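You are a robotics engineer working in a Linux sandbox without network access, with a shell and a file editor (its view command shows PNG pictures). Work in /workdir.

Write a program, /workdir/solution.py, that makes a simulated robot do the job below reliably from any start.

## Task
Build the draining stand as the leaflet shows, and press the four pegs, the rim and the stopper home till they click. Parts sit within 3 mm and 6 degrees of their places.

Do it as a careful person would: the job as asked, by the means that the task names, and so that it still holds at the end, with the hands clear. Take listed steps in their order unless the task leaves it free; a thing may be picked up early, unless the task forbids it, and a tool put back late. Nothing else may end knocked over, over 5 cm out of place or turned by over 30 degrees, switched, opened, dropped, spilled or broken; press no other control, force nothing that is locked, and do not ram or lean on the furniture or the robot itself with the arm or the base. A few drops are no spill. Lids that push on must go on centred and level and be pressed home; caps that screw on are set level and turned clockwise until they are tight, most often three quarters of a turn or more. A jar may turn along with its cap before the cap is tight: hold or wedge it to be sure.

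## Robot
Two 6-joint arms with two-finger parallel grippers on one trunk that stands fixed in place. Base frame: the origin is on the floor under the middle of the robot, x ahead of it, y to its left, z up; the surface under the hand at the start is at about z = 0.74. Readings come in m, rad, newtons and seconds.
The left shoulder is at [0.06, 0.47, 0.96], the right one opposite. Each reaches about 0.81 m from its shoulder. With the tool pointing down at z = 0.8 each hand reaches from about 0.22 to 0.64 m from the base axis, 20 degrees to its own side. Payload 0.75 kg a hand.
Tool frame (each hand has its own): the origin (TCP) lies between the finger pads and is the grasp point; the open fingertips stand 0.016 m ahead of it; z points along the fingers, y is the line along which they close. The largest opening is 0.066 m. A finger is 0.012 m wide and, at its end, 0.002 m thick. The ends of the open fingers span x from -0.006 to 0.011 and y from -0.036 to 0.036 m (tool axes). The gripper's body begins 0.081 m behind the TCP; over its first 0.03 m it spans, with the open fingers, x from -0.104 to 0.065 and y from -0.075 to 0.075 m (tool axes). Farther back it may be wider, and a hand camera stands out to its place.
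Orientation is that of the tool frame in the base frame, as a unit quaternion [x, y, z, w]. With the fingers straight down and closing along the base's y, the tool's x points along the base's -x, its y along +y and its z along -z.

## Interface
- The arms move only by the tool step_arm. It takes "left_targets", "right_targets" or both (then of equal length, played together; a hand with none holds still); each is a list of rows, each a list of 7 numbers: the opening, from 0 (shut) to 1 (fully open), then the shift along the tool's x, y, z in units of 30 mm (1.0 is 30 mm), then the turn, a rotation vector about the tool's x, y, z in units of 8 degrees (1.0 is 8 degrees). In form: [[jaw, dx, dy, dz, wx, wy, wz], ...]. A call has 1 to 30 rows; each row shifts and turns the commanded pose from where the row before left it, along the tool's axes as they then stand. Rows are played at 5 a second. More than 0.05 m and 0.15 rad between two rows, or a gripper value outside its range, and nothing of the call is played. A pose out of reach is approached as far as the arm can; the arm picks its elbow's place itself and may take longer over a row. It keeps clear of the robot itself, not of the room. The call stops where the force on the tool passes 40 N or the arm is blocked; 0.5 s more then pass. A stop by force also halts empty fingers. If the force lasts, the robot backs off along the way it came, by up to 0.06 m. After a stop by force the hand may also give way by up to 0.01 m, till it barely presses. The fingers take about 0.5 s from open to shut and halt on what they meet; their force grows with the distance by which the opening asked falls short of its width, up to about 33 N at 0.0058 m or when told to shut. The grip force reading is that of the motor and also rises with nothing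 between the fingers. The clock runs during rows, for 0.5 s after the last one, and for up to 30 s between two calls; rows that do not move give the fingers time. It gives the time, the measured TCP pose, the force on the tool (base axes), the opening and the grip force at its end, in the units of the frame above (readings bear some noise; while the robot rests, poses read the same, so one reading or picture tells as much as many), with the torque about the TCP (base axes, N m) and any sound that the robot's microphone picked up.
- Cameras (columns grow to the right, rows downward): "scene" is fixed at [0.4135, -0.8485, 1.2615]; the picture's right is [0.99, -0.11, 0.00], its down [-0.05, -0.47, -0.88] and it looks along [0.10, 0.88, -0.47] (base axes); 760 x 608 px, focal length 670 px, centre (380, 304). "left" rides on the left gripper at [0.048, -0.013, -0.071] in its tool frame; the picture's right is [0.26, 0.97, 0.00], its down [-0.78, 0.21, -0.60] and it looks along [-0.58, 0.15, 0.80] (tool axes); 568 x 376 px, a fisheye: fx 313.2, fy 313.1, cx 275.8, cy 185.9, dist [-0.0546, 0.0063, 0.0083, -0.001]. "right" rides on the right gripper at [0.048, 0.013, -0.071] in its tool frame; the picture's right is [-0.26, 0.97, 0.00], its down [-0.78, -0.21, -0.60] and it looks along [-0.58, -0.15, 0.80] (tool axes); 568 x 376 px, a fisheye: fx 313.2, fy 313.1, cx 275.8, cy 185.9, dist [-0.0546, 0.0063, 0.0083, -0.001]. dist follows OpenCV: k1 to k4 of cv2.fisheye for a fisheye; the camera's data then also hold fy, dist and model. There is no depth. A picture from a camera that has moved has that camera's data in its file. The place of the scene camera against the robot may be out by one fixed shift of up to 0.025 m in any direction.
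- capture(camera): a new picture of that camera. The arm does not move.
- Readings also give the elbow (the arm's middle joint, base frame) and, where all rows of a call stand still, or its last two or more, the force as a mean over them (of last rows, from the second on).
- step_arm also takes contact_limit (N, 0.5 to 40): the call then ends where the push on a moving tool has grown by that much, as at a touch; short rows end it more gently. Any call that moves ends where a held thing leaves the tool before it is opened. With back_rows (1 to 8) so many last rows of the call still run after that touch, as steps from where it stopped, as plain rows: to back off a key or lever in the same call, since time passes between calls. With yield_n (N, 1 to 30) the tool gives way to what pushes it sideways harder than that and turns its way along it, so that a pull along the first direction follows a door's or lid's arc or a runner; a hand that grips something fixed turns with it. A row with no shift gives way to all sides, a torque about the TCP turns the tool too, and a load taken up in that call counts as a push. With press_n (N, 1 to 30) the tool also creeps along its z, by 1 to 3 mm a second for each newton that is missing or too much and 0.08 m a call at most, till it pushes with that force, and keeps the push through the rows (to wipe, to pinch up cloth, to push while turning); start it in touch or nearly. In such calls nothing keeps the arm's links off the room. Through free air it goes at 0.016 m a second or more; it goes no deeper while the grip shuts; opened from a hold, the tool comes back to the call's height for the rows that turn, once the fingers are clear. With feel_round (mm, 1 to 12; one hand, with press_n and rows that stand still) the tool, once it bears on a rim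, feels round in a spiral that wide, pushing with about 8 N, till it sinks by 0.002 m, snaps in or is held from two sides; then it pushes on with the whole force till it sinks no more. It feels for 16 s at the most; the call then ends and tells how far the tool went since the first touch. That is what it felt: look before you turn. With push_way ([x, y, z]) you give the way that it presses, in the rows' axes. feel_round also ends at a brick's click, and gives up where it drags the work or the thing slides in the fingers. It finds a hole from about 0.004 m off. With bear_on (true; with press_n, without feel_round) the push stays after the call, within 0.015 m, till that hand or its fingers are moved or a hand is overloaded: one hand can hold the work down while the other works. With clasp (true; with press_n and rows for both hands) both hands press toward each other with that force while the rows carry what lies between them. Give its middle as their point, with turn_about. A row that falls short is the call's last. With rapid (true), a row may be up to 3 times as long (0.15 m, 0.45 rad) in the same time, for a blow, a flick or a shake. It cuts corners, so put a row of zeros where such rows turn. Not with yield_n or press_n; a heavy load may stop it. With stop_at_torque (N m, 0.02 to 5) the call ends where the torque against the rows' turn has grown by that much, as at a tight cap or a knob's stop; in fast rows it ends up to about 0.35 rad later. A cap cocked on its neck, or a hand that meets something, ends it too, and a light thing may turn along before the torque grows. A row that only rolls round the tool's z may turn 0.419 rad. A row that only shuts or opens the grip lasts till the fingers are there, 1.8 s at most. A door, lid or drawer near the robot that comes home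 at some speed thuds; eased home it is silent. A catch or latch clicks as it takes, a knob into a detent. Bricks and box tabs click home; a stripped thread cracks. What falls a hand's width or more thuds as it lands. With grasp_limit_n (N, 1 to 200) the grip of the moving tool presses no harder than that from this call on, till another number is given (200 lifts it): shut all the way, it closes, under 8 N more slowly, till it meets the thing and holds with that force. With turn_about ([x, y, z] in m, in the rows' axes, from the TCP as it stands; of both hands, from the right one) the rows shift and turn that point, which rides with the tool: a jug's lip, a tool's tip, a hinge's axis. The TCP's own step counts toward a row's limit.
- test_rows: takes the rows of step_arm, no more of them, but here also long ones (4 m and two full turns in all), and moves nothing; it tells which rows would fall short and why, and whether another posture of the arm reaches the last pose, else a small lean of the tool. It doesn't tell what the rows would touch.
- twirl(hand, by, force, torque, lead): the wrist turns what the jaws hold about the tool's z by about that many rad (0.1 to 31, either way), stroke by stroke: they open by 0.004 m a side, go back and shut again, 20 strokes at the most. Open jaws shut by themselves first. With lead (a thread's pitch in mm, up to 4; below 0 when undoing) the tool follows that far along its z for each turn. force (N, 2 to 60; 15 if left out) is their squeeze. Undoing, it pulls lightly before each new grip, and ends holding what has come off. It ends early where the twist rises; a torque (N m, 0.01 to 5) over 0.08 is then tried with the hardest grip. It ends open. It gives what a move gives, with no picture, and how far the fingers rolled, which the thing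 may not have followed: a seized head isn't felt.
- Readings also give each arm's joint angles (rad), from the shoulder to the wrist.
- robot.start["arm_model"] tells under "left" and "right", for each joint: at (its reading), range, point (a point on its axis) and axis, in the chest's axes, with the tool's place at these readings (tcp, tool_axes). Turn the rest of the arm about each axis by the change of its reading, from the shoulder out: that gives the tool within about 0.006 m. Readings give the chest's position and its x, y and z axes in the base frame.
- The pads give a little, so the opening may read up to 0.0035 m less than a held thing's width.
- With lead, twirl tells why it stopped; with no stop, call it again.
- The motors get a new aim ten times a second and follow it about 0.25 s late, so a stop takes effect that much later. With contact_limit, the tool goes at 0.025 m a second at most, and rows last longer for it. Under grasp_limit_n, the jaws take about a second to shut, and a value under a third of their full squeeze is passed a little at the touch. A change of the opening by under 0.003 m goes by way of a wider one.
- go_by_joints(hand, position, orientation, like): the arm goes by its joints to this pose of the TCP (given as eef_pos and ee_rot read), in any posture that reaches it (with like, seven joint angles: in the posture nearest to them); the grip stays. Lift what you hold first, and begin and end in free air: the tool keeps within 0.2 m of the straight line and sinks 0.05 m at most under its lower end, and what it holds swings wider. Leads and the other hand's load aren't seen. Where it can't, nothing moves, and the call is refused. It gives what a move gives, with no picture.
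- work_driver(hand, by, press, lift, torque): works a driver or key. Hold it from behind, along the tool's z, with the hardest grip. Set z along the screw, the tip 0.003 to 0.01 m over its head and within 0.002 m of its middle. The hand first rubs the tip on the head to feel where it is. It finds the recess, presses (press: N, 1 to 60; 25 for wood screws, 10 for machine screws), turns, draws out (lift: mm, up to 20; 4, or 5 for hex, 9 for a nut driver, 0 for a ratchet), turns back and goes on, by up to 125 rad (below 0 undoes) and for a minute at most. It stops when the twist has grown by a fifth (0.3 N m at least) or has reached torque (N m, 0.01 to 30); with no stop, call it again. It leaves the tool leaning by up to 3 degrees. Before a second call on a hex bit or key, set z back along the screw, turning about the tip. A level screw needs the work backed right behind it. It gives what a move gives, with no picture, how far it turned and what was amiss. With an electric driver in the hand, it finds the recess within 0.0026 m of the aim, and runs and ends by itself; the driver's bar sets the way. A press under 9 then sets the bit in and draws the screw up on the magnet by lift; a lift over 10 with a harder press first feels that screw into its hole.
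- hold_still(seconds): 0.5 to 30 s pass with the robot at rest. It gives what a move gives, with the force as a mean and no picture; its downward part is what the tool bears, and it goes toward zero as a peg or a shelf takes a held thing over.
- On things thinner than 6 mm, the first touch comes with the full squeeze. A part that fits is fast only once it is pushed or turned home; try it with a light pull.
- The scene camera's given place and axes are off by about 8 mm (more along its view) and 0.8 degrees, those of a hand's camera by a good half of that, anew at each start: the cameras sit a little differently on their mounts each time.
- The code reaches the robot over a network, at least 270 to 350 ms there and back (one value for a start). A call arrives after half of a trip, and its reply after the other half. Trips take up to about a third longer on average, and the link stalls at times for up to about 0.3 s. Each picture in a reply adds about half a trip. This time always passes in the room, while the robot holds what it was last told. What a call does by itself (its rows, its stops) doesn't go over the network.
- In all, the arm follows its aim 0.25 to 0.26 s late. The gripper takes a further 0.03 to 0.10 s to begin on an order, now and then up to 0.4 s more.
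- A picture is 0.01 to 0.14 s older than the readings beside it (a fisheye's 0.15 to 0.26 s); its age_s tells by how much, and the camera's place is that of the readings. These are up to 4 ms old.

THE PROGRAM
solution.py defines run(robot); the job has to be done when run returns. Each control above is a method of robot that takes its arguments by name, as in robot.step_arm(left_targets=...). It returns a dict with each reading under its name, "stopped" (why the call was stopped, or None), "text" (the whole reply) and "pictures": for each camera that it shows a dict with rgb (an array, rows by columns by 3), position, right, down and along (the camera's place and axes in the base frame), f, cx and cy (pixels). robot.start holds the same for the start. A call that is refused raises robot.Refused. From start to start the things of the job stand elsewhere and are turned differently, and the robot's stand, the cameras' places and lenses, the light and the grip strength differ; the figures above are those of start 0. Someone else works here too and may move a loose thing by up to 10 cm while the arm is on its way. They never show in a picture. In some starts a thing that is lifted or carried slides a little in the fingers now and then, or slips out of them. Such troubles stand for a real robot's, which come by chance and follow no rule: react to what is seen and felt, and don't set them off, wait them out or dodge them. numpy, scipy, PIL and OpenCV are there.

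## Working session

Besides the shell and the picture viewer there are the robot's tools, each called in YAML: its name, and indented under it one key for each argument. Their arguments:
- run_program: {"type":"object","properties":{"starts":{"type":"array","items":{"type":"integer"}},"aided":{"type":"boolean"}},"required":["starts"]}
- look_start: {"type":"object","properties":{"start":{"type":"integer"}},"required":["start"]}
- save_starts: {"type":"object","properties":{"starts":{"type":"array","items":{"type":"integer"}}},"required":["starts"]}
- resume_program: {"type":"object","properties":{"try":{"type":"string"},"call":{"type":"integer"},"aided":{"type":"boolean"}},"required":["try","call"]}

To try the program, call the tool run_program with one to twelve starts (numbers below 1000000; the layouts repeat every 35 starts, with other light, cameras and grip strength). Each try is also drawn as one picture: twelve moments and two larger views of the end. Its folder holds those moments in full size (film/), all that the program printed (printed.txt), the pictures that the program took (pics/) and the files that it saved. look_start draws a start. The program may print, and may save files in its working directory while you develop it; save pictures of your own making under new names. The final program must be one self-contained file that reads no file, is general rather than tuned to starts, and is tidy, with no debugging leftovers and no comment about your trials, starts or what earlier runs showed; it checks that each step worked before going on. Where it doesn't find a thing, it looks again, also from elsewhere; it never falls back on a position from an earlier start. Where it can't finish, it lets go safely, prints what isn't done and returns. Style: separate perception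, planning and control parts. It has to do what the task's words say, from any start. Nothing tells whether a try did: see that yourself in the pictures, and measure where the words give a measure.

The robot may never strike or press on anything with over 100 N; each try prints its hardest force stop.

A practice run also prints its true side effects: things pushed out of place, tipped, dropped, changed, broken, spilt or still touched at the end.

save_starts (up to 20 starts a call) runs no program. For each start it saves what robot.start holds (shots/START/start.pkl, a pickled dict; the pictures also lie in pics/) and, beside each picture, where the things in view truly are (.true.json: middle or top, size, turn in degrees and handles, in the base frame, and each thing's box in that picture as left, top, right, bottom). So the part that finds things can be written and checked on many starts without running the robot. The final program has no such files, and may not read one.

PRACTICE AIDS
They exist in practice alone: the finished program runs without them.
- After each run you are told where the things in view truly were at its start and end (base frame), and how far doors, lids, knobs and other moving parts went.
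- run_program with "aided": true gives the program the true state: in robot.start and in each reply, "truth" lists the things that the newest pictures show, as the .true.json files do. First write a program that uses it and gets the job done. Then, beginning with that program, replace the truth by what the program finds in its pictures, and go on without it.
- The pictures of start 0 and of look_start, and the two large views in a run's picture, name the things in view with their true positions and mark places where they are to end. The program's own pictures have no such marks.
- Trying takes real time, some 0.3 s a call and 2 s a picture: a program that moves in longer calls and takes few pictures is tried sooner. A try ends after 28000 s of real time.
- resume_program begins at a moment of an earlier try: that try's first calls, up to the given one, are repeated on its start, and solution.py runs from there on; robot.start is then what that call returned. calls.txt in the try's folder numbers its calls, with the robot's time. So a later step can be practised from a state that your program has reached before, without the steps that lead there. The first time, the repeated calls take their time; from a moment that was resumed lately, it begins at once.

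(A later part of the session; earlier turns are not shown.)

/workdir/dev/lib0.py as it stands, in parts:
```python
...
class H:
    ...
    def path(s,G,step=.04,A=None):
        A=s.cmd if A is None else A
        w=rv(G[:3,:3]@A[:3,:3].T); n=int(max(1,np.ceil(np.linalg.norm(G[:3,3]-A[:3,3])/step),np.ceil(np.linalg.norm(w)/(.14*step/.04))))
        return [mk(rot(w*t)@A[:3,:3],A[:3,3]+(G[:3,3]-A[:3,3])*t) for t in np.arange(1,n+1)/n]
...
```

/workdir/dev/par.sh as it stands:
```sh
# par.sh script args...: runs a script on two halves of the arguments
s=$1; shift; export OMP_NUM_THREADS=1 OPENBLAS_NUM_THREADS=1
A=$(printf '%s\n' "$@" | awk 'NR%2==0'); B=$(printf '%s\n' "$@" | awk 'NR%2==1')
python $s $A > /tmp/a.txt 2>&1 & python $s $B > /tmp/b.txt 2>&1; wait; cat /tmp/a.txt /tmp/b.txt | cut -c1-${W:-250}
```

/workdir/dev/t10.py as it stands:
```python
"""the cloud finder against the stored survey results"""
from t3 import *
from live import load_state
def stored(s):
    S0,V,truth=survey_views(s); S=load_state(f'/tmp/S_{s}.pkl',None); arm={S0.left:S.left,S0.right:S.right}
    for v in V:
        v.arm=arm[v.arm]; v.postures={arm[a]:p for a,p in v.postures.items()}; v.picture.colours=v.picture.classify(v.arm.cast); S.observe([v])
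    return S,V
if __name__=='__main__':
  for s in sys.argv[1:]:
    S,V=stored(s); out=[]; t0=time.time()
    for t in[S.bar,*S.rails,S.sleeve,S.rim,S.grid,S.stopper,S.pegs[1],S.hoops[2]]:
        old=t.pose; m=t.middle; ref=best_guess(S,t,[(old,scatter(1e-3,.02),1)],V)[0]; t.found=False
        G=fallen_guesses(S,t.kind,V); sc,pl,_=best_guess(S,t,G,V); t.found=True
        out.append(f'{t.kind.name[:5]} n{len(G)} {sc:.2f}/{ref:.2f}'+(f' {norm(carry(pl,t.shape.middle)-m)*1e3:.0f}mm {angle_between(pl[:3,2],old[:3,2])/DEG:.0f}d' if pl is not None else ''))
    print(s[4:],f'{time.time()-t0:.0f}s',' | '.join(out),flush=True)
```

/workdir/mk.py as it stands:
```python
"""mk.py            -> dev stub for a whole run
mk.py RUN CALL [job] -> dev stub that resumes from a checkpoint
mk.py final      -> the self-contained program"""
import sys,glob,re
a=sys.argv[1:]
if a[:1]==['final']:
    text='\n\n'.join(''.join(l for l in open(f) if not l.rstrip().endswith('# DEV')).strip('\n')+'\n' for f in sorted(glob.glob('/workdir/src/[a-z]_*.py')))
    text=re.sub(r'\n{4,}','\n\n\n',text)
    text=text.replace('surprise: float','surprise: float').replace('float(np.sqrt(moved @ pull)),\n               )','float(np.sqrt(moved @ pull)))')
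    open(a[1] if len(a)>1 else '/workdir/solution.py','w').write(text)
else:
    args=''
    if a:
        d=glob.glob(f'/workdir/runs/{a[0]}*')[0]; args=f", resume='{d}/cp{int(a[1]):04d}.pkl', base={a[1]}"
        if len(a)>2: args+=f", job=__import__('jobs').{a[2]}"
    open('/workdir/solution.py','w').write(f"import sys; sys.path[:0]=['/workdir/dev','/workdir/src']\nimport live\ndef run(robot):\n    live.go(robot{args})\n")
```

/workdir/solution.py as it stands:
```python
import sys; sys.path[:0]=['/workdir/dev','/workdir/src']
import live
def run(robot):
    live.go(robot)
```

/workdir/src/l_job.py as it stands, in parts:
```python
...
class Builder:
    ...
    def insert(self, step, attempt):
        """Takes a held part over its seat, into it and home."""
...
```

```bash
cd /workdir/dev && time W=330 bash par.sh t3.py 0 7 15 17 20 21 24 28 29 33 34 6
```

```text
7 agree 0.76 time 13+20 yaw -90.6 base [ 0 -6 -1] T0/0 hoop [ 2 -5 -2] T0/0 peg [-2 -6  0] T0/0
    peg bar 0.76 [ 0 -4  0] T0/0 | rail 0.86 [ 3 -4  0] T0/0 | rail 0.81 [ 1 -4  0] T26/29 | sleeve 0.81 [-4 -5 -1] T13/13 | rim 0.84 at [ 457.25 -379.88  759.36] T0 | grid 0.84 [-2 -4 -1] T0/0 | stopper 0.91 at [ 708.29 -381.27  751.33] T90
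17 agree 0.77 time 13+14 yaw -89.8 base [ 0 -5 -1] T0/0 hoop [ 2 -6 -2] T0/0 peg [-1 -5  0] T0/0
    peg bar 0.78 [ 1 -5  0] T0/0 | rail 0.92 [ 3 -5  0] T1/0 | rail 0.88 [ 3 -6  0] T1/0 | sleeve 0.74 [-2 -4  0] T0/0 | rim 0.87 at [ 336.38 -333.32  759.55] T0 | grid 0.76 [-3 -6 -1] T1/0 | stopper 0.88 at [ 406.63 -205.35  761.85] T0
21 agree 0.76 time 12+13 yaw -90.0 base [-10  -1  -1] T0/0 hoop [-9 -1 -2] T0/0 peg [-9 -1  0] T0/0
    peg bar 0.88 [-9 -1  0] T0/0 | rail 0.87 [-10  -1   0] T1/0 | rail 0.87 [-9 -1  0] T1/0 | sleeve 0.73 [-9  0  0] T0/0 | rim 0.78 at [ 359.4  -398.58  755.67] T20 | grid 0.92 [-9 -1 -1] T0/0 | stopper 0.95 at [ 319.83 -133.46  761.92] T0
28 agree 0.77 time 12+15 yaw -89.9 base [-12   1  -1] T0/0 hoop [-12   2  -2] T0/0 peg [-11   2   0] T1/0
    peg bar 0.80 [-12   1  -1] T1/0 | rail 0.82 [-13   1  -1] T28/29 | rail 0.87 [-12   1  -1] T1/0 | sleeve 0.76 [-11   2   0] T0/0 | rim 0.77 at [ 581.22 -358.18  749.87] T7 | grid 0.83 [-11   2  -1] T0/0 | stopper 0.88 at [ 518.08 -305.14  761.97] T0
33 agree 0.78 time 12+17 yaw -90.4 base [ 3 -5 -1] T0/0 hoop [ 4 -4 -2] T1/0 peg [ 1 -4  0] T0/0
    peg bar 0.73 [ 3 -3  0] T0/0 | rail 0.85 [ 6 -3 -1] T0/0 | rail 0.81 [ 4 -2  0] T0/0 | sleeve 0.67 [ 0 -5 -1] T14/14 | rim 0.75 at [ 319.85 -222.33  759.77] T0 | grid 0.90 [ 1 -5 -1] T0/0 | stopper 0.92 at [ 396.87 -228.71  761.67] T0
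6 agree 0.77 time 11+14 yaw -90.0 base [ 3 -5 -1] T0/0 hoop [ 4 -5 -2] T0/0 peg [ 2 -5  0] T0/0
    peg bar 0.79 [ 4 -4  0] T0/0 | rail 0.88 [ 4 -4  0] T0/0 | rail 0.91 [ 5 -5 -1] T0/0 | sleeve 0.72 [ 1 -5 -1] T0/0 | rim 0.74 at [ 356.18 -165.58  759.54] T0 | grid 0.84 [ 0 -4  0] T0/0 | stopper 0.95 at [279.55 -24.47 761.92] T0
0 agree 0.77 time 12+13 yaw -90.1 base [ 9 -3 -1] T0/0 hoop [ 9 -3 -2] T0/0 peg [ 9 -3  0] T0/0
    peg bar 0.69 [ 9 -3  0] T1/0 | rail 0.90 [ 9 -3  0] T1/0 | rail 0.87 [ 9 -3  0] T0/0 | sleeve 0.63 [ 9 -2  0] T90/90 | rim 0.78 at [ 507.63 -242.04  759.49] T0 | grid 0.87 [ 8 -2 -1] T0/0 | stopper 0.88 at [ 445.96 -119.11  761.93] T0
15 agree 0.77 time 12+14 yaw -89.9 base [ 2 -2 -1] T0/0 hoop [ 2 -2 -2] T0/0 peg [ 2 -2  0] T0/0
    peg bar 0.76 [ 2 -2  0] T1/0 | rail 0.91 [ 1 -3  0] T1/0 | rail 0.88 [ 1 -2  0] T0/0 | sleeve 0.82 [ 2 -2  0] T0/0 | rim 0.80 at [ 453.42 -281.26  759.56] T0 | grid 0.87 [ 2 -3 -1] T0/0 | stopper 0.89 at [ 595.91 -309.09  751.77] T90
20 agree 0.78 time 12+17 yaw -90.6 base [ 2 -7 -1] T0/0 hoop [ 4 -7 -2] T1/0 peg [ 0 -8  0] T0/0
    peg bar 0.80 [ 1 -5  0] T0/0 | rail 0.93 [ 4 -5 -1] T0/0 | rail 0.85 [ 7 -6 -1] T0/0 | sleeve 0.83 [ 0 -6  0] T0/0 | rim 0.75 at [ 405.24 -297.58  759.43] T0 | grid 0.70 [ 0 -5 -2] T31/31 | stopper 0.85 at [ 508.32 -210.56  761.77] T0
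24 agree 0.76 time 13+15 yaw -90.0 base [-2 -1 -1] T0/0 hoop [-2 -1 -2] T0/0 peg [-2 -2  0] T0/0
    peg bar 0.76 [-2 -1 -1] T0/0 | rail 0.83 [-2 -1 -1] T1/0 | rail 0.79 [-1 -1 -1] T0/0 | sleeve 0.72 [-2 -1  0] T90/90 | rim 0.76 at [ 461.97 -310.25  759.43] T0 | grid 0.77 [-2  0 -1] T1/0 | stopper 0.82 at [ 326.14 -112.14  761.74] T0
29 agree 0.78 time 12+14 yaw 95.6 base [ 5 -1 -1] T0/0 hoop [ 7 -1 -2] T0/0 peg [ 4 -2  0] T0/0
    peg bar 0.72 [ 5  0 -1] T0/0 | rail 0.92 [ 8  0 -1] T0/0 | rail 0.90 [ 9 -2 -1] T0/0 | sleeve 0.84 [ 3 -1  0] T0/0 | rim 0.87 at [ 339.49 -346.43  759.39] T0 | grid 0.82 [ 3 -2 -1] T19/19 | stopper 0.85 at [ 364.43 -115.71  761.77] T0
34 agree 0.74 time 12+14 yaw -90.2 base [ 2  1 -1] T0/0 hoop [ 4  2 -2] T0/0 peg [2 0 0] T0/0
    peg bar 0.83 [ 2  2 -1] T0/0 | rail 0.94 [4 2 0] T0/0 | rail 0.80 [ 4  2 -1] T1/0 | sleeve 0.68 [1 2 1] T89/90 | rim 0.82 at [ 459.61 -272.79  759.46] T0 | grid 0.73 [ 2  0 -1] T0/0 | stopper 0.94 at [ 390.74 -219.39  761.88] T0
real	3m4.571s
user	6m0.422s
sys	0m1.095s
```

```bash
cd /workdir && cat src/g_scene.py
```

```text
from f_kinematics import *  # DEV
# ======================================================================================
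# Perception, part 3: one Kalman filter over the errors of both arms and the poses of all things.
# ======================================================================================

FIT_NOISE = scatter(0.08 * MM, 0.06 * DEG)      # what no single picture can tell better
SLACK = np.array([1.2, 1.5, 1.5, 2.0, 2.0, 2.0]) * 1e-3     # rad: joint errors that the arm model misses
SLACK_RANGE = 0.35                              # rad of travel over which they change
USUAL_LOADS = np.array([0, 0.6, 0.7, 0, 0, 0])


def lying_flat(shift, yaw, rise=0.1 * MM, tilt=0.05 * DEG):
    """The covariance of a thing that rests on a level surface."""
    return scatter((shift, shift, rise), (tilt, tilt, yaw))


class Unknown:
    """Six numbers of the belief: a pose, or a value for each joint."""

    def __init__(self, value, span):
        self.value, self.span = value, span

    def nudge(self, step):
        self.value = nudged(self.value, step) if self.value.ndim == 2 else self.value + step


class Belief:
    """The covariance of all unknowns. Rows say how a step depends on the steps of all unknowns."""

    def __init__(self):
        self.unknowns, self.covariance = [], np.zeros((0, 0))

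    def add(self, value, covariance):
        size = len(self.covariance)
        self.covariance = np.pad(self.covariance, (0, 6))
        self.unknowns.append(Unknown(value, slice(size, size + 6)))
        self.loosen(self.unknowns[-1], covariance)
        return self.unknowns[-1]

    def state(self):
        return self.covariance.copy(), [unknown.value for unknown in self.unknowns]

    def restore(self, state):
        self.covariance = state[0].copy()
        for unknown, value in zip(self.unknowns, state[1]):
            unknown.value = value

    def rows(self, *terms):
        rows = np.zeros((6, len(self.covariance)))
        for unknown, matrix in terms:
            rows[:, unknown.span] += matrix
        return rows

    def spread(self, rows):
        return rows @ self.covariance @ rows.T

    def loosen(self, unknown, covariance, keep=1.0):
        """Keeps a share of an unknown's error and adds a new one."""
        self.covariance[unknown.span] *= keep
        self.covariance[:, unknown.span] *= keep
        self.covariance[unknown.span, unknown.span] += covariance

    def rewrite(self, unknown, value, rows):
        """Gives an unknown a new meaning, as a function of the others."""
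        across, own = rows @ self.covariance, self.spread(rows)
        self.covariance[unknown.span], self.covariance[:, unknown.span] = across, across.T
        self.covariance[unknown.span, unknown.span] = own
        unknown.value = value

    def learn(self, rows, information, evidence, noise):
        """Takes in a measurement of a step, given as its information matrix and vector."""
        across = self.covariance @ rows.T
        mix = np.linalg.inv(np.eye(6) + information @ (rows @ across + noise))
        change = across @ mix @ evidence
        self.covariance -= across @ mix @ information @ across.T
        self.covariance = (self.covariance + self.covariance.T) / 2
        for unknown in self.unknowns:
            unknown.nudge(change[unknown.span])


class Arm:
    """Where an arm truly is at given readings: its joints' offsets, its stand and its camera's mount."""

    def __init__(self, name, start, belief):
        self.name, self.belief = name, belief
        self.side = 1 if name == "left" else -1
        self.chain = Chain(start["arm_model"][name], np.array(start["chest position"], float))
        self.lens = Picture(start["pictures"][name])
        self.lens.pose, self.cast = inverse(self.told_tool(start)) @ self.lens.told, np.zeros(2)
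        self.lens.block_out(finger_hulls(OPENING))
        self.stand = belief.add(pose(self.chain.shoulder), 0)
        self.offsets, self.sag, self.slack = (belief.add(np.zeros(6), 0) for _ in range(3))
        self.mount = belief.add(self.lens.pose, scatter(4.5 * MM, 0.3 * DEG))
        self.joints, self.gap = self.chain.backward(self.told_tool(start)), OPENING
        self.distrust()

    def distrust(self):
        """Keeps the estimates of the arm's errors but forgets how sure they were."""
        self.belief.loosen(self.stand, scatter(8 * MM, 0.7 * DEG), keep=0)
        self.belief.loosen(self.offsets, np.diag(np.array([25, 25, 25, 45, 45, 45]) ** 2 * 1e-6), keep=0)
        self.belief.loosen(self.sag, np.diag(np.array([1e-3, 15, 15, 15, 15, 1e-3]) ** 2 * 1e-6), keep=0)
        self.belief.loosen(self.slack, np.diag(SLACK ** 2), keep=0)

    def told_tool(self, reading):
        return pose(reading[self.name + "_eef_pos"], Rotation.from_quat(reading[self.name + "_ee_rot"]).as_matrix())

    def move_to(self, joints):
        keep = np.exp(-norm(joints - self.joints) / SLACK_RANGE)
        self.belief.loosen(self.slack, np.diag(SLACK ** 2) * (1 - keep ** 2), keep)
        self.slack.value = self.slack.value * keep
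        self.joints = joints

    def loads(self, joints):
        """How hard gravity turns each joint, between -1 and 1."""
        upper, fore = np.sin(joints[..., 1] + self.chain.crook), np.sin(joints[..., 1] + joints[..., 2])
        roll, pitch, zero = self.chain.sense * joints[..., 3], joints[..., 4], np.zeros_like(upper)
        level = np.cos(joints[..., 1] + joints[..., 2])
        hand = fore * np.cos(pitch) + level * np.sin(pitch) * np.cos(roll)
        return np.stack([zero, 0.55 * upper + 0.35 * fore + 0.1 * hand, 0.75 * fore + 0.25 * hand,
                         -fore * np.sin(pitch) * np.sin(roll), fore * np.cos(pitch) * np.cos(roll) + level * np.sin(pitch), zero], axis=-1)

    def errors(self, joints):
        return self.offsets.value + self.slack.value + self.sag.value * (self.loads(joints) - USUAL_LOADS)

    def footing(self):
        return self.stand.value @ pose(-self.chain.shoulder)

    def links(self, joints):
        """The true elbow, wrist and tool's pose at given readings."""
        elbow, wrist, tool = self.chain.links(joints + self.errors(joints))
        footing = self.footing()
        return carry(footing, elbow), carry(footing, wrist), footing @ tool

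    def tool(self, joints=None):
        return self.links(self.joints if joints is None else joints)[2]

    def camera(self):
        return self.tool() @ self.mount.value

    def solve(self, tools):
        """The readings at which the tool truly is at one pose or many; NaN where it cannot get there."""
        true = self.chain.backward(inverse(self.footing()) @ tools)
        return true - self.errors(true - self.errors(true))

    def tool_rows(self, point):
        """How the tool's step about a point depends on the arm's unknowns."""
        joints = self.joints + self.errors(self.joints)
        turning = lever(self.tool()[:3, 3], point) @ in_axes(self.stand.value[:3, :3]) @ self.chain.jacobian(joints)
        return self.belief.rows((self.stand, lever(self.stand.value[:3, 3], point)), (self.offsets, turning),
                                (self.slack, turning), (self.sag, turning * (self.loads(self.joints) - USUAL_LOADS)))

    def riding_rows(self, unknown, point):
        """The same for a frame that rides on the tool."""
        tool = self.tool()
        own = lever(carry(tool, unknown.value[:3, 3]), point) @ in_axes(tool[:3, :3])
        return self.tool_rows(point) + self.belief.rows((unknown, own))

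    def hulls(self):
        """The gripper and the forearm as convex pieces in the base frame."""
        elbow, wrist, tool = self.links(self.joints)
        cube = corners(30, 30, -30, 30) * MM
        return [carry(tool, hull) for hull in finger_hulls(self.gap) + body_hulls(self.side)] \
            + [np.vstack([cube + wrist, cube + elbow])]


class Thing:
    """A thing of the job. Its unknown is its pose in the base frame or, while it is held, in the tool's."""

    def __init__(self, kind, belief):
        self.kind, self.shape, self.belief = kind, kind.shape, belief
        self.unknown = belief.add(np.eye(4), 0)
        self.found, self.holder, self.rests_on, self.taken_from = False, None, None, np.eye(4)

    @property
    def pose(self):
        return self.holder.tool() @ self.unknown.value if self.holder else self.unknown.value

    @property
    def middle(self):
        return carry(self.pose, self.shape.middle)

    def rows(self, point):
        if self.holder:
            return self.holder.riding_rows(self.unknown, point)
        return self.belief.rows((self.unknown, lever(self.pose[:3, 3], point)))

    def play(self, covariance, pivot=None, place=None):
        """The covariance of the thing's step from that of a motion about a pivot; a round thing has no spin."""
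        place = self.pose if place is None else place
        middle = carry(place, self.shape.middle)
        to_middle, unspun = lever(middle if pivot is None else pivot, middle), np.eye(6)
        if self.kind.folds == 0:
            unspun[3:, 3:] -= 0.99 * np.outer(place[:3, 2], place[:3, 2])
        matrix = lever(middle, place[:3, 3]) @ unspun @ to_middle
        return matrix @ covariance @ matrix.T

    def spin(self, place, angle):
        """The covariance of a turn about its own axis, for a round thing that shows it."""
        axis = np.r_[0, 0, 0, place[:3, 2]] * (self.kind.folds > 2)
        return np.outer(axis, axis) * angle ** 2

    def sliding(self, shift, angle):
        """The covariance of a held thing's step as it slides and turns between the pads."""
        tool = self.holder.tool()
        axes = in_axes(tool[:3, :3])
        return self.play(axes @ scatter(np.array([1, 0.1, 1]) * shift, np.array([0.35, 1, 0.35]) * angle) @ axes.T, carry(tool, PINCH))

    def doubts(self):
        """Ever wider covariances of a step that the thing may have made unseen."""
        if self.holder:
            return [self.sliding(3 * MM, 6 * DEG), self.sliding(8 * MM, 18 * DEG)]
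        if self.kind in CARRIERS:
            return [lying_flat(4 * MM, 2 * DEG), lying_flat(14 * MM, 4 * DEG), lying_flat(40 * MM, 2 * DEG)]
        if self.rests_on:
            return [self.play(scatter(2 * MM, 3 * DEG))]
        return [self.play(lying_flat(4 * MM, 6 * DEG, 1.5 * MM, 2 * DEG)) + self.spin(self.pose, 5 * DEG),
                self.play(lying_flat(12 * MM, 20 * DEG, 3 * MM, 4 * DEG)) + self.spin(self.pose, 7 * DEG)]

    def expect(self, place, covariance, beside=None):
        """Starts afresh from a pose, which may be known only against another thing."""
        self.found, self.holder, self.rests_on = True, None, None
        self.belief.rewrite(self.unknown, place, beside.rows(place[:3, 3]) if beside else self.belief.rows())
        self.belief.loosen(self.unknown, covariance)

    def attach(self, arm):
        place, tool = self.pose, arm.tool()
        rows = in_axes(tool[:3, :3].T) @ (self.rows(place[:3, 3]) - arm.tool_rows(place[:3, 3]))
        self.belief.rewrite(self.unknown, inverse(tool) @ place, rows)
        self.holder, self.rests_on, self.taken_from = arm, None, place

    def lose(self):
        """Keeps only the place where the thing last was."""
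        self.unknown.value = self.pose
        self.found, self.holder, self.rests_on = False, None, None

    def detach(self):
        place = self.pose
        self.belief.rewrite(self.unknown, place, self.rows(place[:3, 3]))
        self.holder = None


@dataclass(eq=False)
class View:
    """A picture with the arm that took it and the readings of both arms at that time."""
    picture: Picture
    arm: Arm
    postures: dict
    fits: dict

    @cached_property
    def blobs(self):
        return Blobs(self.picture)

    def coloured(self, colour):
        """How well each pixel fits a colour; steel is told by its perforations."""
        return np.minimum(5 * self.blobs.map(STEEL, 4), 1) if colour == STEEL else self.picture.colours[colour]


class Scene:
    """All that is known about the arms and the things."""

    def __init__(self, start):
        belief = self.belief = Belief()
        self.left, self.right = self.arms = [Arm(name, start, belief) for name in ("left", "right")]
        kinds = [BASE, MAT, HOOP_HOLDER, PEG_HOLDER, BAR, SLEEVE, RIM, GRID, STOPPER] + [RAIL] * 2 + [HOOP] * 6 + [PEG] * 4
        self.things = [Thing(kind, belief) for kind in kinds]
        self.base, self.mat, self.hoop_holder, self.peg_holder, self.bar, self.sleeve, self.rim, self.grid, self.stopper = self.things[:9]
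        self.rails, self.hoops, self.pegs = self.things[9:11], self.things[11:17], self.things[17:]
        self.holders = [self.hoop_holder, self.peg_holder]
        self.searching, self.noise = True, FIT_NOISE      # while a search is on, things may stand anywhere

    def other(self, arm):
        return self.right if arm is self.left else self.left

    def held(self, arm):
        return next((thing for thing in self.things if thing.holder is arm), None)

    def free_arms(self):
        return [arm for arm in self.arms if not self.held(arm)]

    def level(self, points):
        """The height of the mat or the table under points."""
        local = np.abs(carry(inverse(self.mat.pose), points))
        on_mat = (local[..., 0] < MAT.shape.high[0]) & (local[..., 1] < MAT.shape.high[1])
        return np.where(on_mat, MAT_TOP, TABLE_TOP)

    def riders(self, thing):
        """A thing and the parts that sit on it."""
        return [thing] + [part for part in self.known() if part.rests_on is thing]

    def stand(self):
        return self.riders(self.base)

    def shake(self, things, covariance, motion=np.eye(4)):
        """Moves things together, and allows for a further step of the first one that takes the others along."""
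        spread = np.zeros((len(self.belief.covariance), 6))
        for thing in things:
            if thing.holder:
                spread[thing.unknown.span] = in_axes(thing.holder.tool()[:3, :3].T)
            else:
                self.belief.rewrite(thing.unknown, motion @ thing.pose, in_axes(motion[:3, :3]) @ thing.rows(thing.pose[:3, 3]))
                spread[thing.unknown.span] = lever(things[0].pose[:3, 3], thing.pose[:3, 3])
        self.belief.covariance += spread @ covariance @ spread.T

    def known(self, *but):
        return [thing for thing in self.things if thing.found and thing not in but]

    @contextmanager
    def without(self, things):
        """Plans as though some known things were not there."""
        for thing in things:
            thing.found = False
        try:
            yield
        finally:
            for thing in things:
                thing.found = True

    @contextmanager
    def search(self):
        self.searching = True
        try:
            yield
        finally:
            self.searching = False

    def bodies(self, *but):
        return [(thing.shape, thing.pose) for thing in self.known(*but)]

    def surroundings(self):
        return [(shape, self.mat.pose) for shape in SURROUNDINGS if self.mat.found]

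    def view(self, arm, data):
        return View(Picture(data, arm.cast), arm, {each: (each.joints, each.gap) for each in self.arms}, {})

    def enter(self, view):
        """Puts the arms where they were for a view, and its camera where it is now believed to have been."""
        for arm, (joints, gap) in view.postures.items():
            arm.move_to(joints)
            arm.gap = gap
        view.picture.pose = view.arm.camera()
        view.picture.block_out([hull for arm in self.arms for hull in arm.hulls()[:6 if arm is view.arm else None]])

    def against_camera(self, view, thing):
        point = thing.pose[:3, 3]
        return thing.rows(point) - view.arm.riding_rows(view.arm.mount, point)

    def fit(self, view, thing, doubt=0):
        """How a thing fits a view that has been entered; nothing is learnt from it yet."""
        view.picture.pose = view.arm.camera()
        covariance = self.belief.spread(self.against_camera(view, thing)) + self.noise + doubt
        return align(view.picture, thing.shape, thing.pose, covariance, self.bodies(thing), view.blobs)

    def accept(self, view, thing, fit):
        evidence = fit.information @ difference(fit.pose, thing.pose) + fit.pull
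        self.belief.learn(self.against_camera(view, thing), fit.information, evidence, self.noise)
        view.picture.pose = view.arm.camera()

    def learn_from(self, views, things):
        for view, thing in itertools.product(views, things):
            fit = view.fits[thing] = self.fit(view, thing)
            if convincing(fit):
                self.accept(view, thing, fit)

    def observe(self, views, *suspects):
        """Learns from all that the views of one moment show, the surest things first; the suspects may have moved."""
        for view in views:
            self.enter(view)
        self.learn_from(views, self.known(*(rider for thing in suspects for rider in self.riders(thing))))
        for thing in suspects:
            if thing is self.stopper and not thing.rests_on:
                self.tell_ends(views, thing)
            self.track(views, thing)
            self.learn_from(views, self.riders(thing))
        for view in views: hook('observed', self, view)  # DEV

    def support(self, views, thing):
        """How many edge samples of a thing and its riders some views bear out, and what share of those on show."""
        return tally([self.fit(view, rider) for view in views for rider in self.riders(thing)])

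    def tell_ends(self, views, thing):
        """Turns round a thing whose ends have the same outline, if some views bear that out better."""
        before, leads = self.belief.state(), []
        for end in (np.eye(4), pose(2 * thing.shape.middle, UPTURNED)):
            old, new = thing.unknown.value, thing.unknown.value @ end
            self.belief.rewrite(thing.unknown, new, self.belief.rows((thing.unknown, lever(old[:3, 3], new[:3, 3]))))
            fits = [self.fit(view, thing, thing.doubts()[0]) for view in views]
            leads.append(sum(2 * fit.found - fit.shown for fit in fits if fit))
        if leads[1] < max(leads[0], 10) + 3.5:
            self.belief.restore(before)
        else: hook('say', f'   TURNED ROUND {leads}')  # DEV

    def track(self, views, thing):
        """Tries whether a thing has moved by one of ever wider doubts, and keeps what all the views bear out best."""
        before = chosen = self.belief.state()
        found, agreement = self.support(views, thing)
        was, old = (found, agreement), thing.pose  # DEV
        for doubt, view in itertools.product(thing.doubts(), views):
            if found > 12 and agreement > 0.85:
                break
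            self.belief.restore(before)
            fit = self.fit(view, thing, doubt)
            if convincing(fit):
                self.shake(self.riders(thing), doubt)
                self.accept(view, thing, fit)
                more, better = self.support(views, thing)
                if more * better > 1.2 * found * agreement + 2:
                    chosen, found, agreement = self.belief.state(), more, better
        self.belief.restore(chosen)
        if chosen is not before: hook('say', f'   MOVED {thing.kind.name} {difference(thing.pose, old) * np.repeat([1e3, 1 / DEG], 3)} {was[0]:.0f} {was[1]:.2f} -> {found:.0f} {agreement:.2f}')  # DEV
        hook('tracked', self, thing, found, agreement)  # DEV

    def shows(self, views, thing):
        """Whether some observed views bear out that a thing is where it is believed to be."""
        agreement = tally([view.fits[rider] for view in views for rider in self.riders(thing)])[1]
        return any(convincing(view.fits[thing]) for view in views) and (thing.kind not in CARRIERS or agreement > 0.55)

    def fit_mount(self, arm, views):
        """Finds the camera's place on the gripper from the outlines of the open fingers."""
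        data = dict(views[0].picture.data, rgb=np.median([view.picture.rgb for view in views], axis=0))
        picture = Picture(data)
        picture.colours[BLACK] = ramp(picture.smooth.max(axis=2), 100, 60)
        rows = -self.belief.rows((arm.mount, lever(arm.mount.value[:3, 3], np.zeros(3))))
        for noise in (scatter(1 * MM, 0.3 * DEG), FIT_NOISE):
            picture.pose = arm.mount.value
            fit = refine(picture, FINGERS, np.eye(4), np.eye(4), self.belief.spread(rows) + FIT_NOISE, (), (45, 30, 18, 10, 5, 3, 2))
            self.belief.learn(rows, fit.information, fit.information @ difference(fit.pose, np.eye(4)) + fit.pull, noise)
        arm.lens.pose = arm.mount.value
        arm.lens.block_out(finger_hulls(OPENING) + finger_hulls(OPENING - 6 * MM))


def convincing(fit):
    return fit is not None and fit.agreement > 0.45 and fit.found > 12 and fit.surprise < 7


def tally(fits):
    """The number of edge samples that some fits found in their places, and their share of all on show."""
    found, shown = (sum(getattr(fit, name) for fit in fits if fit) for name in ("found", "shown"))
    return found, found / max(shown, 1)


def hook(*args):  # DEV
    for f in HOOKS: f(*args)  # DEV
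HOOKS = []  # DEV
```

```bash
cd /workdir && cp -r src old/src_014 && printf "import sys; sys.path[:0]=['/workdir/dev','/workdir/src']\nimport live,jobs\ndef run(robot):\n    live.go(robot, job=jobs.drops)\n" > solution.py && python mk.py final /tmp/final.py && python -c "
import sys; sys.path.insert(0,'/tmp'); import final; print('ok')" && (cd dev && ls /tmp/S_* | head -20; nohup python t10.py 009_start0 009_start7 009_start21 009_start29 > /tmp/t10.txt 2>&1 &)
```

```text
ok
/tmp/S_009_start0.pkl
/tmp/S_009_start15.pkl
/tmp/S_009_start17.pkl
/tmp/S_009_start20.pkl
/tmp/S_009_start21.pkl
/tmp/S_009_start24.pkl
/tmp/S_009_start28.pkl
/tmp/S_009_start29.pkl
/tmp/S_009_start33.pkl
/tmp/S_009_start34.pkl
/tmp/S_009_start6.pkl
/tmp/S_009_start7.pkl
/tmp/S_012_start70.pkl
/tmp/S_012_start77.pkl
/tmp/S_012_start78.pkl
/tmp/S_012_start99.pkl
```

run_program:
  starts: [36,37,38,39]

```text
start 36: the program ran to its end; ended at 659 s after 240 calls; force stops 0; side effects: dr hoop5 is still touched; picture: runs/014_start36/film.png
truly, at the start (base frame, m): draining base middle [0.53, 0.015, 0.763], turned -90.0 degrees; plate rail middle [0.584, 0.465, 0.749], turned 175.0 degrees; plate rail middle [0.376, 0.372, 0.761], turned 62.0 degrees; peg bar middle [0.375, 0.014, 0.762], turned -90.0 degrees; plate hoop middle [0.553, 0.385, 0.802], turned -90.0 degrees; plate hoop middle [0.553, 0.349, 0.802], turned -90.0 degrees; plate hoop middle [0.553, 0.313, 0.802], turned -90.0 degrees; plate hoop middle [0.554, 0.277, 0.802], turned -90.0 degrees; plate hoop middle [0.554, 0.241, 0.802], turned -90.0 degrees; plate hoop middle [0.554, 0.205, 0.802], turned -90.0 degrees; drain grid middle [0.489, -0.443, 0.744], turned 70.0 degrees; cutlery sleeve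 middle [0.57, -0.415, 0.782], turned 83.0 degrees; glass peg middle [0.591, -0.198, 0.806], turned -90.0 degrees; glass peg middle [0.591, -0.243, 0.806], turned -90.0 degrees; glass peg middle [0.591, -0.288, 0.806], turned -90.0 degrees; glass peg middle [0.591, -0.333, 0.806], turned -90.0 degrees
truly, at the end (base frame, m): draining base middle [0.437, 0.019, 0.763], turned -89.0 degrees; plate rail middle [0.438, 0.053, 0.769], turned -89.0 degrees; plate rail middle [0.508, 0.054, 0.769], turned 91.0 degrees; peg bar middle [0.444, 0.288, 0.762], turned -90.0 degrees; plate hoop middle [0.553, 0.349, 0.802], turned -90.0 degrees; plate hoop middle [0.553, 0.313, 0.802], turned -90.0 degrees; plate hoop middle [0.553, 0.277, 0.802], turned -90.0 degrees; plate hoop middle [0.581, 0.07, 0.801], turned 155.0 degrees; plate hoop middle [0.475, -0.017, 0.806], turned -89.0 degrees; drain grid middle [0.489, -0.443, 0.744], turned 70.0 degrees; cutlery sleeve middle [0.57, -0.415, 0.782], turned 83.0 degrees; glass peg middle [0.591, -0.198, 0.806], turned -90.0 degrees; glass peg middle [0.591, -0.243, 0.806], turned -90.0 degrees; glass peg middle [0.591, -0.288, 0.806], turned -90.0 degrees; glass peg middle [0.591, -0.333, 0.806], turned -90.0 degrees; sleeve rim middle [0.492, -0.212, 0.76], turned -162.0 degrees
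Setback: the peg bar slipped out of the fingers.
Setback: the rail slipped out of the fingers.
Setback: the rail slipped out of the fingers.
Setback: the hoop slipped out of the fingers.
Setback: the hoop cannot be put down as it is held.
Setback: the hoop cannot be put down as it is held.
Setback: the hoop cannot be put down as it is held.
Setback: the hoop cannot be put down as it is held.
Setback: the hoop cannot be put down as it is held.
Setback: the hoop cannot be put down as it is held.
Setback: the hoop cannot be put down as it is held.
Setback: the hoop cannot be put down as it is held.
Not done: hoop, hoop, hoop, hoop, hoop, grid, sleeve, rim, stopper, peg bar, peg, peg, peg, peg

start 37: the program ran to its end; ended at 1067 s after 416 calls; force stops 0; side effects: none; picture: runs/014_start37/film.png
truly, at the start (base frame, m): draining base middle [0.525, 0.015, 0.763], turned -90.0 degrees; plate rail middle [0.322, 0.24, 0.761], turned 82.0 degrees; plate rail middle [0.437, 0.42, 0.76], turned 96.0 degrees; peg bar middle [0.37, 0.015, 0.762], turned -90.0 degrees; plate hoop middle [0.55, 0.385, 0.802], turned -90.0 degrees; plate hoop middle [0.55, 0.349, 0.802], turned -90.0 degrees; plate hoop middle [0.55, 0.313, 0.802], turned -90.0 degrees; plate hoop middle [0.55, 0.277, 0.802], turned -90.0 degrees; plate hoop middle [0.55, 0.241, 0.802], turned -90.0 degrees; plate hoop middle [0.55, 0.205, 0.802], turned -90.0 degrees; drain grid middle [0.52, -0.226, 0.756], turned 6.0 degrees; cutlery sleeve middle [0.523, -0.423, 0.782], turned 57.0 degrees; glass peg middle [0.585, -0.197, 0.806], turned -90.0 degrees; glass peg middle [0.585, -0.242, 0.806], turned -90.0 degrees; glass peg middle [0.585, -0.287, 0.806], turned -90.0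 degrees; glass peg middle [0.585, -0.332, 0.806], turned -90.0 degrees
truly, at the end (base frame, m): draining base middle [0.481, 0.022, 0.763], turned -89.0 degrees; plate rail middle [0.552, 0.058, 0.769], turned 91.0 degrees; plate rail middle [0.482, 0.055, 0.769], turned -89.0 degrees; peg bar middle [0.388, 0.289, 0.762], turned -90.0 degrees; plate hoop middle [0.489, 0.463, 0.786], turned -89.0 degrees; plate hoop middle [0.516, 0.07, 0.806], turned -88.0 degrees; plate hoop middle [0.501, 0.113, 0.782], turned -172.0 degrees; plate hoop middle [0.518, 0.042, 0.806], turned -89.0 degrees; plate hoop middle [0.518, 0.014, 0.806], turned -89.0 degrees; plate hoop middle [0.519, -0.014, 0.806], turned 91.0 degrees; drain grid middle [0.52, -0.226, 0.756], turned 6.0 degrees; cutlery sleeve middle [0.523, -0.423, 0.782], turned 57.0 degrees; glass peg middle [0.585, -0.197, 0.806], turned -90.0 degrees; glass peg middle [0.585, -0.242, 0.806], turned -90.0 degrees; glass peg middle [0.585, -0.287, 0.806], turned -90.0 degrees; glass peg middle [0.585, -0.332, 0.806], turned -90.0 degrees
Setback: the rail slipped out of the fingers.
Setback: the rail slipped out of the fingers.
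Setback: the hoop slipped out of the fingers.
Setback: the hoop slipped out of the fingers.
Setback: the hoop cannot be put down as it is held.
Setback: the hoop is not home.
Setback: the hoop lies otherwise than it seemed.
Setback: the hoop lies otherwise than it seemed.
Setback: the hoop lies otherwise than it seemed.
Setback: the grip on the hoop is 0 mm wide.
Setback: the hoop does not come to hang over its seat.
Setback: the hoop does not enter its seat.
Not done: hoop, grid, sleeve, rim, stopper, peg bar, peg, peg, peg, peg

start 38: the program ran to its end; ended at 650 s after 225 calls; force stops 0; side effects: none; picture: runs/014_start38/film.png
truly, at the start (base frame, m): draining base middle [0.525, 0.015, 0.763], turned -90.0 degrees; plate rail middle [0.331, 0.311, 0.761], turned -99.0 degrees; plate rail middle [0.439, 0.307, 0.761], turned 94.0 degrees; peg bar middle [0.37, 0.015, 0.762], turned -90.0 degrees; plate hoop middle [0.55, 0.385, 0.802], turned -90.0 degrees; plate hoop middle [0.55, 0.349, 0.802], turned -90.0 degrees; plate hoop middle [0.55, 0.313, 0.802], turned -90.0 degrees; plate hoop middle [0.55, 0.277, 0.802], turned -90.0 degrees; plate hoop middle [0.55, 0.241, 0.802], turned -90.0 degrees; plate hoop middle [0.55, 0.205, 0.802], turned -90.0 degrees; drain grid middle [0.457, -0.296, 0.756], turned -17.0 degrees; cutlery sleeve middle [0.433, -0.374, 0.794], turned -14.0 degrees; glass peg middle [0.585, -0.197, 0.806], turned -90.0 degrees; glass peg middle [0.585, -0.242, 0.806], turned -90.0 degrees; glass peg middle [0.585, -0.287, 0.806], turned -90.0 degrees; glass peg middle [0.585, -0.332, 0.806], turned -90.0 degrees
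truly, at the end (base frame, m): draining base middle [0.436, 0.022, 0.763], turned -89.0 degrees; plate rail middle [0.437, 0.056, 0.769], turned -89.0 degrees; plate rail middle [0.507, 0.057, 0.769], turned 91.0 degrees; peg bar middle [0.465, 0.464, 0.75], turned 0.0 degrees; plate hoop middle [0.55, 0.385, 0.802], turned -90.0 degrees; plate hoop middle [0.55, 0.349, 0.802], turned -90.0 degrees; plate hoop middle [0.55, 0.313, 0.802], turned -90.0 degrees; plate hoop middle [0.55, 0.277, 0.802], turned -90.0 degrees; plate hoop middle [0.55, 0.241, 0.802], turned -90.0 degrees; plate hoop middle [0.567, 0.032, 0.766], turned -179.0 degrees; drain grid middle [0.457, -0.296, 0.756], turned -17.0 degrees; cutlery sleeve middle [0.433, -0.374, 0.794], turned -14.0 degrees; glass peg middle [0.585, -0.197, 0.806], turned -90.0 degrees; glass peg middle [0.585, -0.242, 0.806], turned -90.0 degrees; glass peg middle [0.585, -0.287, 0.806], turned -90.0 degrees; glass peg middle [0.585, -0.332, 0.806], turned -90.0 degrees
Setback: the peg bar slipped out of the fingers.
Setback: the peg bar slipped out of the fingers.
Setback: the rail slipped out of the fingers.
Setback: the rail slipped out of the fingers.
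Setback: the hoop slipped out of the fingers.
Setback: no hand can take the hoop to its seat.
Setback: no hand can take the hoop to its seat.
Setback: no hand can take the hoop to its seat.
Setback: no hand can take the hoop to its seat.
Setback: no hand can take the hoop to its seat.
Setback: no hand can take the hoop to its seat.
Not done: hoop, hoop, hoop, hoop, hoop, hoop, grid, sleeve, rim, stopper, peg bar, peg, peg, peg, peg

start 39: the program ran to its end; ended at 281 s after 93 calls; force stops 0; side effects: none; picture: runs/014_start39/film.png
truly, at the start (base frame, m): draining base middle [0.525, 0.015, 0.763], turned -90.0 degrees; plate rail middle [0.551, 0.455, 0.749], turned 3.0 degrees; plate rail middle [0.42, 0.28, 0.761], turned -90.0 degrees; peg bar middle [0.331, 0.116, 0.762], turned -88.0 degrees; plate hoop middle [0.55, 0.385, 0.802], turned -90.0 degrees; plate hoop middle [0.55, 0.349, 0.802], turned -90.0 degrees; plate hoop middle [0.55, 0.313, 0.802], turned -90.0 degrees; plate hoop middle [0.55, 0.277, 0.802], turned -90.0 degrees; plate hoop middle [0.55, 0.241, 0.802], turned -90.0 degrees; plate hoop middle [0.55, 0.205, 0.802], turned -90.0 degrees; drain grid middle [0.597, -0.43, 0.744], turned -68.0 degrees; cutlery sleeve middle [0.671, -0.305, 0.782], turned -178.0 degrees; glass peg middle [0.585, -0.197, 0.806], turned -90.0 degrees; glass peg middle [0.585, -0.242, 0.806], turned -90.0 degrees; glass peg middle [0.585, -0.287, 0.806], turned -90.0 degrees; glass peg middle [0.585, -0.332, 0.806], turned -90.0 degrees
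truly, at the end (base frame, m): draining base middle [0.481, 0.02, 0.763], turned -89.0 degrees; plate rail middle [0.525, 0.568, 0.749], turned 1.0 degrees; plate rail middle [0.552, 0.055, 0.769], turned -89.0 degrees; peg bar middle [0.331, 0.116, 0.762], turned -88.0 degrees; plate hoop middle [0.55, 0.385, 0.802], turned -90.0 degrees; plate hoop middle [0.55, 0.349, 0.802], turned -90.0 degrees; plate hoop middle [0.55, 0.313, 0.802], turned -90.0 degrees; plate hoop middle [0.55, 0.277, 0.802], turned -90.0 degrees; plate hoop middle [0.55, 0.241, 0.802], turned -90.0 degrees; plate hoop middle [0.55, 0.205, 0.802], turned -90.0 degrees; drain grid middle [0.597, -0.43, 0.744], turned -68.0 degrees; cutlery sleeve middle [0.671, -0.305, 0.782], turned -178.0 degrees; glass peg middle [0.585, -0.198, 0.806], turned -90.0 degrees; glass peg middle [0.585, -0.243, 0.806], turned -90.0 degrees; glass peg middle [0.585, -0.288, 0.806], turned -90.0 degrees; glass peg middle [0.585, -0.333, 0.806], turned -90.0 degrees
Setback: the rail slipped out of the fingers.
Setback: no hand can take the rail to its seat.
Setback: no hand can take the rail to its seat.
Setback: no hand can take the rail to its seat.
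Setback: no hand can take the rail to its seat.
Setback: no hand can take the rail to its seat.
Setback: no hand can take the rail to its seat.
Not done: rail, hoop, hoop, hoop, hoop, hoop, hoop, grid, sleeve, rim, stopper, peg bar, peg, peg, peg, peg
```

```bash
cd /workdir; cat /tmp/t10.txt | cut -c1-330; for r in 36 39; do echo "=== $r"; grep -v "aligned\|pecked\|press \|watch" runs/014_start$r/say.txt | cut -c1-150; done
```

```text
start0 14s peg b n15 0.74/0.76 2mm 11d | rail n13 0.87/0.89 1mm 5d | rail n11 0.83/0.87 2mm 9d | sleev n16 0.39/0.60 8mm 177d | rim n4 0.76/0.77 1mm 0d | grid n1 0.84/0.87 0mm 0d | stopp n16 0.83/0.87 1mm 2d | peg n7 0.56/0.72 19mm 177d | hoop n1 0.83/0.87 1mm 4d
start7 20s peg b n16 0.77/0.76 1mm 10d | rail n15 0.86/0.88 1mm 2d | rail n16 0.88/0.90 1mm 1d | sleev n16 0.87/0.90 2mm 0d | rim n9 0.82/0.84 0mm 0d | grid n1 0.82/0.84 1mm 3d | stopp n16 0.93/0.95 1mm 2d | peg n16 0.21/0.66 520mm 67d | hoop n1 0.78/0.80 1mm 0d
start21 17s peg b n16 0.88/0.89 1mm 3d | rail n15 0.88/0.91 0mm 4d | rail n15 0.85/0.88 2mm 4d | sleev n16 0.77/0.73 1mm 0d | rim n11 0.84/0.86 0mm 0d | grid n1 0.86/0.92 2mm 0d | stopp n16 0.92/0.95 1mm 0d | peg n8 0.16/0.54 430mm 161d | hoop n1 0.82/0.83 2mm 2d
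start29 19s peg b n15 0.76/0.72 1mm 0d | rail n12 0.90/0.93 1mm 1d | rail n16 0.87/0.89 1mm 0d | sleev n16 0.82/0.84 1mm 0d | rim n13 0.85/0.87 0mm 1d | grid n6 0.88/0.90 0mm 1d | stopp n16 0.87/0.86 0mm 4d | peg n6 0.38/0.55 9mm 155d | hoop n2 0.82/0.85 3mm 3d
=== 36
34 stock 0.80 cast [ 0.01 -0.02] [ 0.06 -0.04]
34    found peg bar 0.77 [369.9   11.13 762.09] T0
34    found rail 0.95 [577.95 461.96 748.7 ] T1
34    found rail 0.85 [372.28 369.69 761.11] T0
34    found sleeve 0.83 [ 563.61 -417.18  781.94] T0
34    found rim 0.83 [ 486.5  -214.81  759.51] T0
34    found grid 0.85 [ 482.94 -445.42  743.65] T0
34    found stopper 0.93 [ 414.98 -164.6   762.04] T0
34 == checkpoint rail real 182 cpu 30
34 base shift [-99.57   0.     0.  ]
34  aside peg bar to [437.94 285.38 752.  ] yaw 90
34  grip peg bar left cost 0.0 (0, 0, np.float64(11.0)) lean 0 gap 45
38    settle [ 0.61 -0.12 -0.68]
39    gripped 27.5 of 28.0
41    held 0.77 gap 27.5
41 INJECT drop of peg bar at row 5/16
43 SETBACK the peg bar slipped out of the fingers
57    found peg bar 0.73 [426.12 161.94 778.73] T10
57 base shift [-99.43   0.     0.  ]
57  aside peg bar to [438.39 285.99 752.  ] yaw 90
57  grip peg bar left cost 0.0 (0, 0, np.float64(11.0)) lean 10 gap 45
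62    settle [ 0.36 -0.43  0.65]
63    gripped 27.4 of 28.0
65    held 0.95 gap 27.4
72  grip base left cost 0.4 (0, -97.5, 12.5) lean 10 gap 21
78    settle [-0.95  0.28 -0.14]
79    gripped 3.7 of 4
84    hauled [431.78  16.83 752.15] -89.1
84  grip rail left cost 0.3 (0, 0, np.float64(10.0)) lean 20 gap 39
88    settle [-1.43  0.34 -1.11]
89    settle [ 0.53 -0.2  -0.1 ]
90    gripped 21.7 of 22.0
92    held 0.92 gap 21.7
92 INJECT drop of rail at row 9/38
94 SETBACK the rail slipped out of the fingers
109    found rail 0.91 [373.61 321.54 770.72] T10
109  grip rail left cost 0.3 (0, 0, np.float64(10.0)) lean 12 gap 39
115    settle [ 0.06 -0.71  0.23]
116    gripped 21.5 of 22.0
118    held 0.90 gap 21.5
122    over ['base', 'rail']: miss 2.13 h 27.4 tilt 0.3 l0.90 r0.77 F [-4.2  3.5 -1.4] gap 21.5
123    settle [-0.4   0.53 -0.66 -0.72  0.52 -1.48]
124    settle [ 2.26 -1.25  2.76  1.73 -1.25  4.09]
125    settle [-0.92 -0.11 -0.74 -2.36 -0.13 -1.03]
128    settle [-0.28 -0.67 -0.01 -0.83 -0.68  0.24]
129    settle [0.96 0.03 2.9  1.02 0.03 3.11]
130    settle [0.34 0.52 0.01 0.31 0.52 0.24]
136    left True False rel [-34.46  71.73   7.26]: miss 0.41 h 0.6 tilt 0.6 l0.83 r0.92 
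136 == checkpoint rail real 559 cpu 62
136  grip rail left cost 1.0 (14, 0, np.float64(10.0)) lean 10 gap 39
140    settle [-0.   -0.39 -0.11]
141    gripped 21.5 of 22.0
143    held 0.89 gap 21.5
144 INJECT drop of rail at row 22/31
145    heard thud
146 SETBACK the rail slipped out of the fingers
161    found rail 0.86 [466.72  89.09 774.42] T3
161  grip rail left cost 0.5 (0, 0, np.float64(10.0)) lean 7 gap 31
166    settle [-0.8  -0.38 -1.41]
167    gripped 21.3 of 22.0
169    held 0.83 gap 21.3
174    over ['base', 'rail']: miss 1.39 h 32.1 tilt 0.5 l0.88 r0.76 F [ 1.1 -0.6 -2.7] gap 21.3
175    settle [-1.4   0.38 -0.98 -0.92  0.39 -0.85]
176    settle [-0.76  0.81 -0.6  -1.32  0.8  -0.2 ]
177    settle [ 0.24 -0.77  0.64  0.39 -0.77 -0.04]
183    left True False rel [-34.06   1.33   7.33]: miss 0.50 h 0.6 tilt 0.8 l0.90 r0.96 
183 == checkpoint hoop real 687 cpu 77
183  grip hoop left cost 0.6 (0, 0, 86) lean 26 gap 25
187    settle [ 0.08 -1.05  0.58]
188    gripped 7.4 of 8
190    held 0.97 gap 7.4
195    over ['base', 'hoop']: miss 1.91 h 31.4 tilt 0.2 l0.98 r0.95 F [  9.  -10.   -1.7] gap 7.4
196    settle [-0.03 -0.52  1.79 -0.04 -0.41  1.8 ]
197    settle [-0.43  0.54 -0.26 -0.43  0.71 -0.58]
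198    settle [ 0.58 -0.92  0.84  0.58 -0.73  0.96]
201    settle [-0.31 -0.05  0.04 -0.31 -0.13  0.06]
207    left True False rel [35.97 37.29  7.69]: miss 0.53 h 0.3 tilt 0.2 l1.00 r0.89 
207 == checkpoint hoop real 755 cpu 80
207  grip hoop left cost 0.5 (0, 0, 86) lean 20 gap 25
211    settle [ 0.16 -0.08 -0.42]
212    gripped 7.4 of 8
214    held 0.93 gap 7.4
214 INJECT drop of hoop at row 6/16
216 SETBACK the hoop slipped out of the fingers
230    found hoop 0.88 [574.89  70.73 762.7 ] T98
230  direct None staged 5.843112586073053
230  aside hoop to [476.37 533.95 743.89] yaw -60
230  grip hoop left cost 2.2 (35, 0, 50) lean 33 gap 25
236    settle [-0.24 -0.17  1.03]
238    gripped 7.0 of 8
240    held 0.97 gap 7.0
240 SETBACK the hoop cannot be put down as it is held
240 SETBACK the hoop cannot be put down as it is held
240 SETBACK the hoop cannot be put down as it is held
240 SETBACK the hoop cannot be put down as it is held
240 SETBACK the hoop cannot be put down as it is held
240 SETBACK the hoop cannot be put down as it is held
240 SETBACK the hoop cannot be put down as it is held
240 SETBACK the hoop cannot be put down as it is held
240 == checkpoint  real 850 cpu 103
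=== 39
34 stock 0.76 cast [ 0.02 -0.08] [ 0.03 -0.09]
34    found peg bar 0.74 [328.07 116.24 761.87] T0
34    found rail 0.88 [418.03 280.06 760.99] T0
34    found rail 0.86 [550.11 453.89 749.  ] T0
34    found sleeve 0.74 [ 665.32 -305.6   780.44] T0
34    found rim 0.74 [ 466.11 -272.95  759.41] T0
34    found grid 0.83 [ 588.75 -431.58  743.52] T0
34    found stopper 0.93 [ 321.05 -355.37  761.93] T0
34 == checkpoint rail real 186 cpu 31
34 base shift [-49.01   0.     0.  ]
34  grip base left cost 0.4 (0, -97.5, 12.5) lean 10 gap 21
38    settle [-1.47  0.69 -0.26]
39    settle [-0.15 -0.19 -0.22]
40    gripped 3.7 of 4
45    hauled [476.49  20.19 752.14] -89.6
45  grip rail left cost 1.3 (0, 0, np.float64(10.0)) lean 40 gap 39
50    settle [-0.36  0.06 -1.14]
51    gripped 21.3 of 22.0
53    held 0.72 gap 21.3
57    MOVED rail [-0.57  0.57 -2.22  0.02  1.78 -0.03] 169 0.64 -> 191 0.72
57    over ['base', 'rail']: miss 2.26 h 25.8 tilt 0.5 l0.65 r0.77 F [ 4.6 -1.5 -0.7] gap 21.3
58    settle [ 1.51  0.73 -1.63  0.95  0.72 -1.62]
59    settle [-1.49  0.79 -0.61 -0.26  0.8  -0.63]
60    settle [0.65 0.52 0.71 0.37 0.51 0.69]
63    settle [-1.03  0.09 -3.21 -0.72  0.1  -3.32]
64    settle [ 0.45 -0.79  1.38  0.47 -0.79  0.8 ]
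65    settle [0.3  0.65 0.17 0.06 0.65 0.33]
71    left True False rel [-34.26  71.41   7.81]: miss 0.52 h 1.0 tilt 0.3 l0.86 r0.88 
71 == checkpoint rail real 371 cpu 37
71  grip rail left cost 1.6 (28, 0, np.float64(10.0)) lean 10 gap 39
75    settle [-0.93  0.52 -2.42]
76    settle [-0.16 -0.81  1.05]
77    gripped 21.2 of 22.0
79    held 0.87 gap 21.2
79 INJECT drop of rail at row 6/29
80    heard thud
81 SETBACK the rail slipped out of the fingers
90    MOVED hoop holder [-0.72 -2.    0.03  0.   -0.01  0.07] 393 0.68 -> 472 0.83
90    found rail 0.76 [525.15 565.22 748.88] T0
90  direct None staged inf
90 SETBACK no hand can take the rail to its seat
90  direct None staged inf
90 SETBACK no hand can take the rail to its seat
90  direct None staged inf
90 SETBACK no hand can take the rail to its seat
90  direct None staged inf
90 SETBACK no hand can take the rail to its seat
90  direct None staged inf
90 SETBACK no hand can take the rail to its seat
90  direct None staged inf
90 SETBACK no hand can take the rail to its seat
93 == checkpoint  real 480 cpu 74
```

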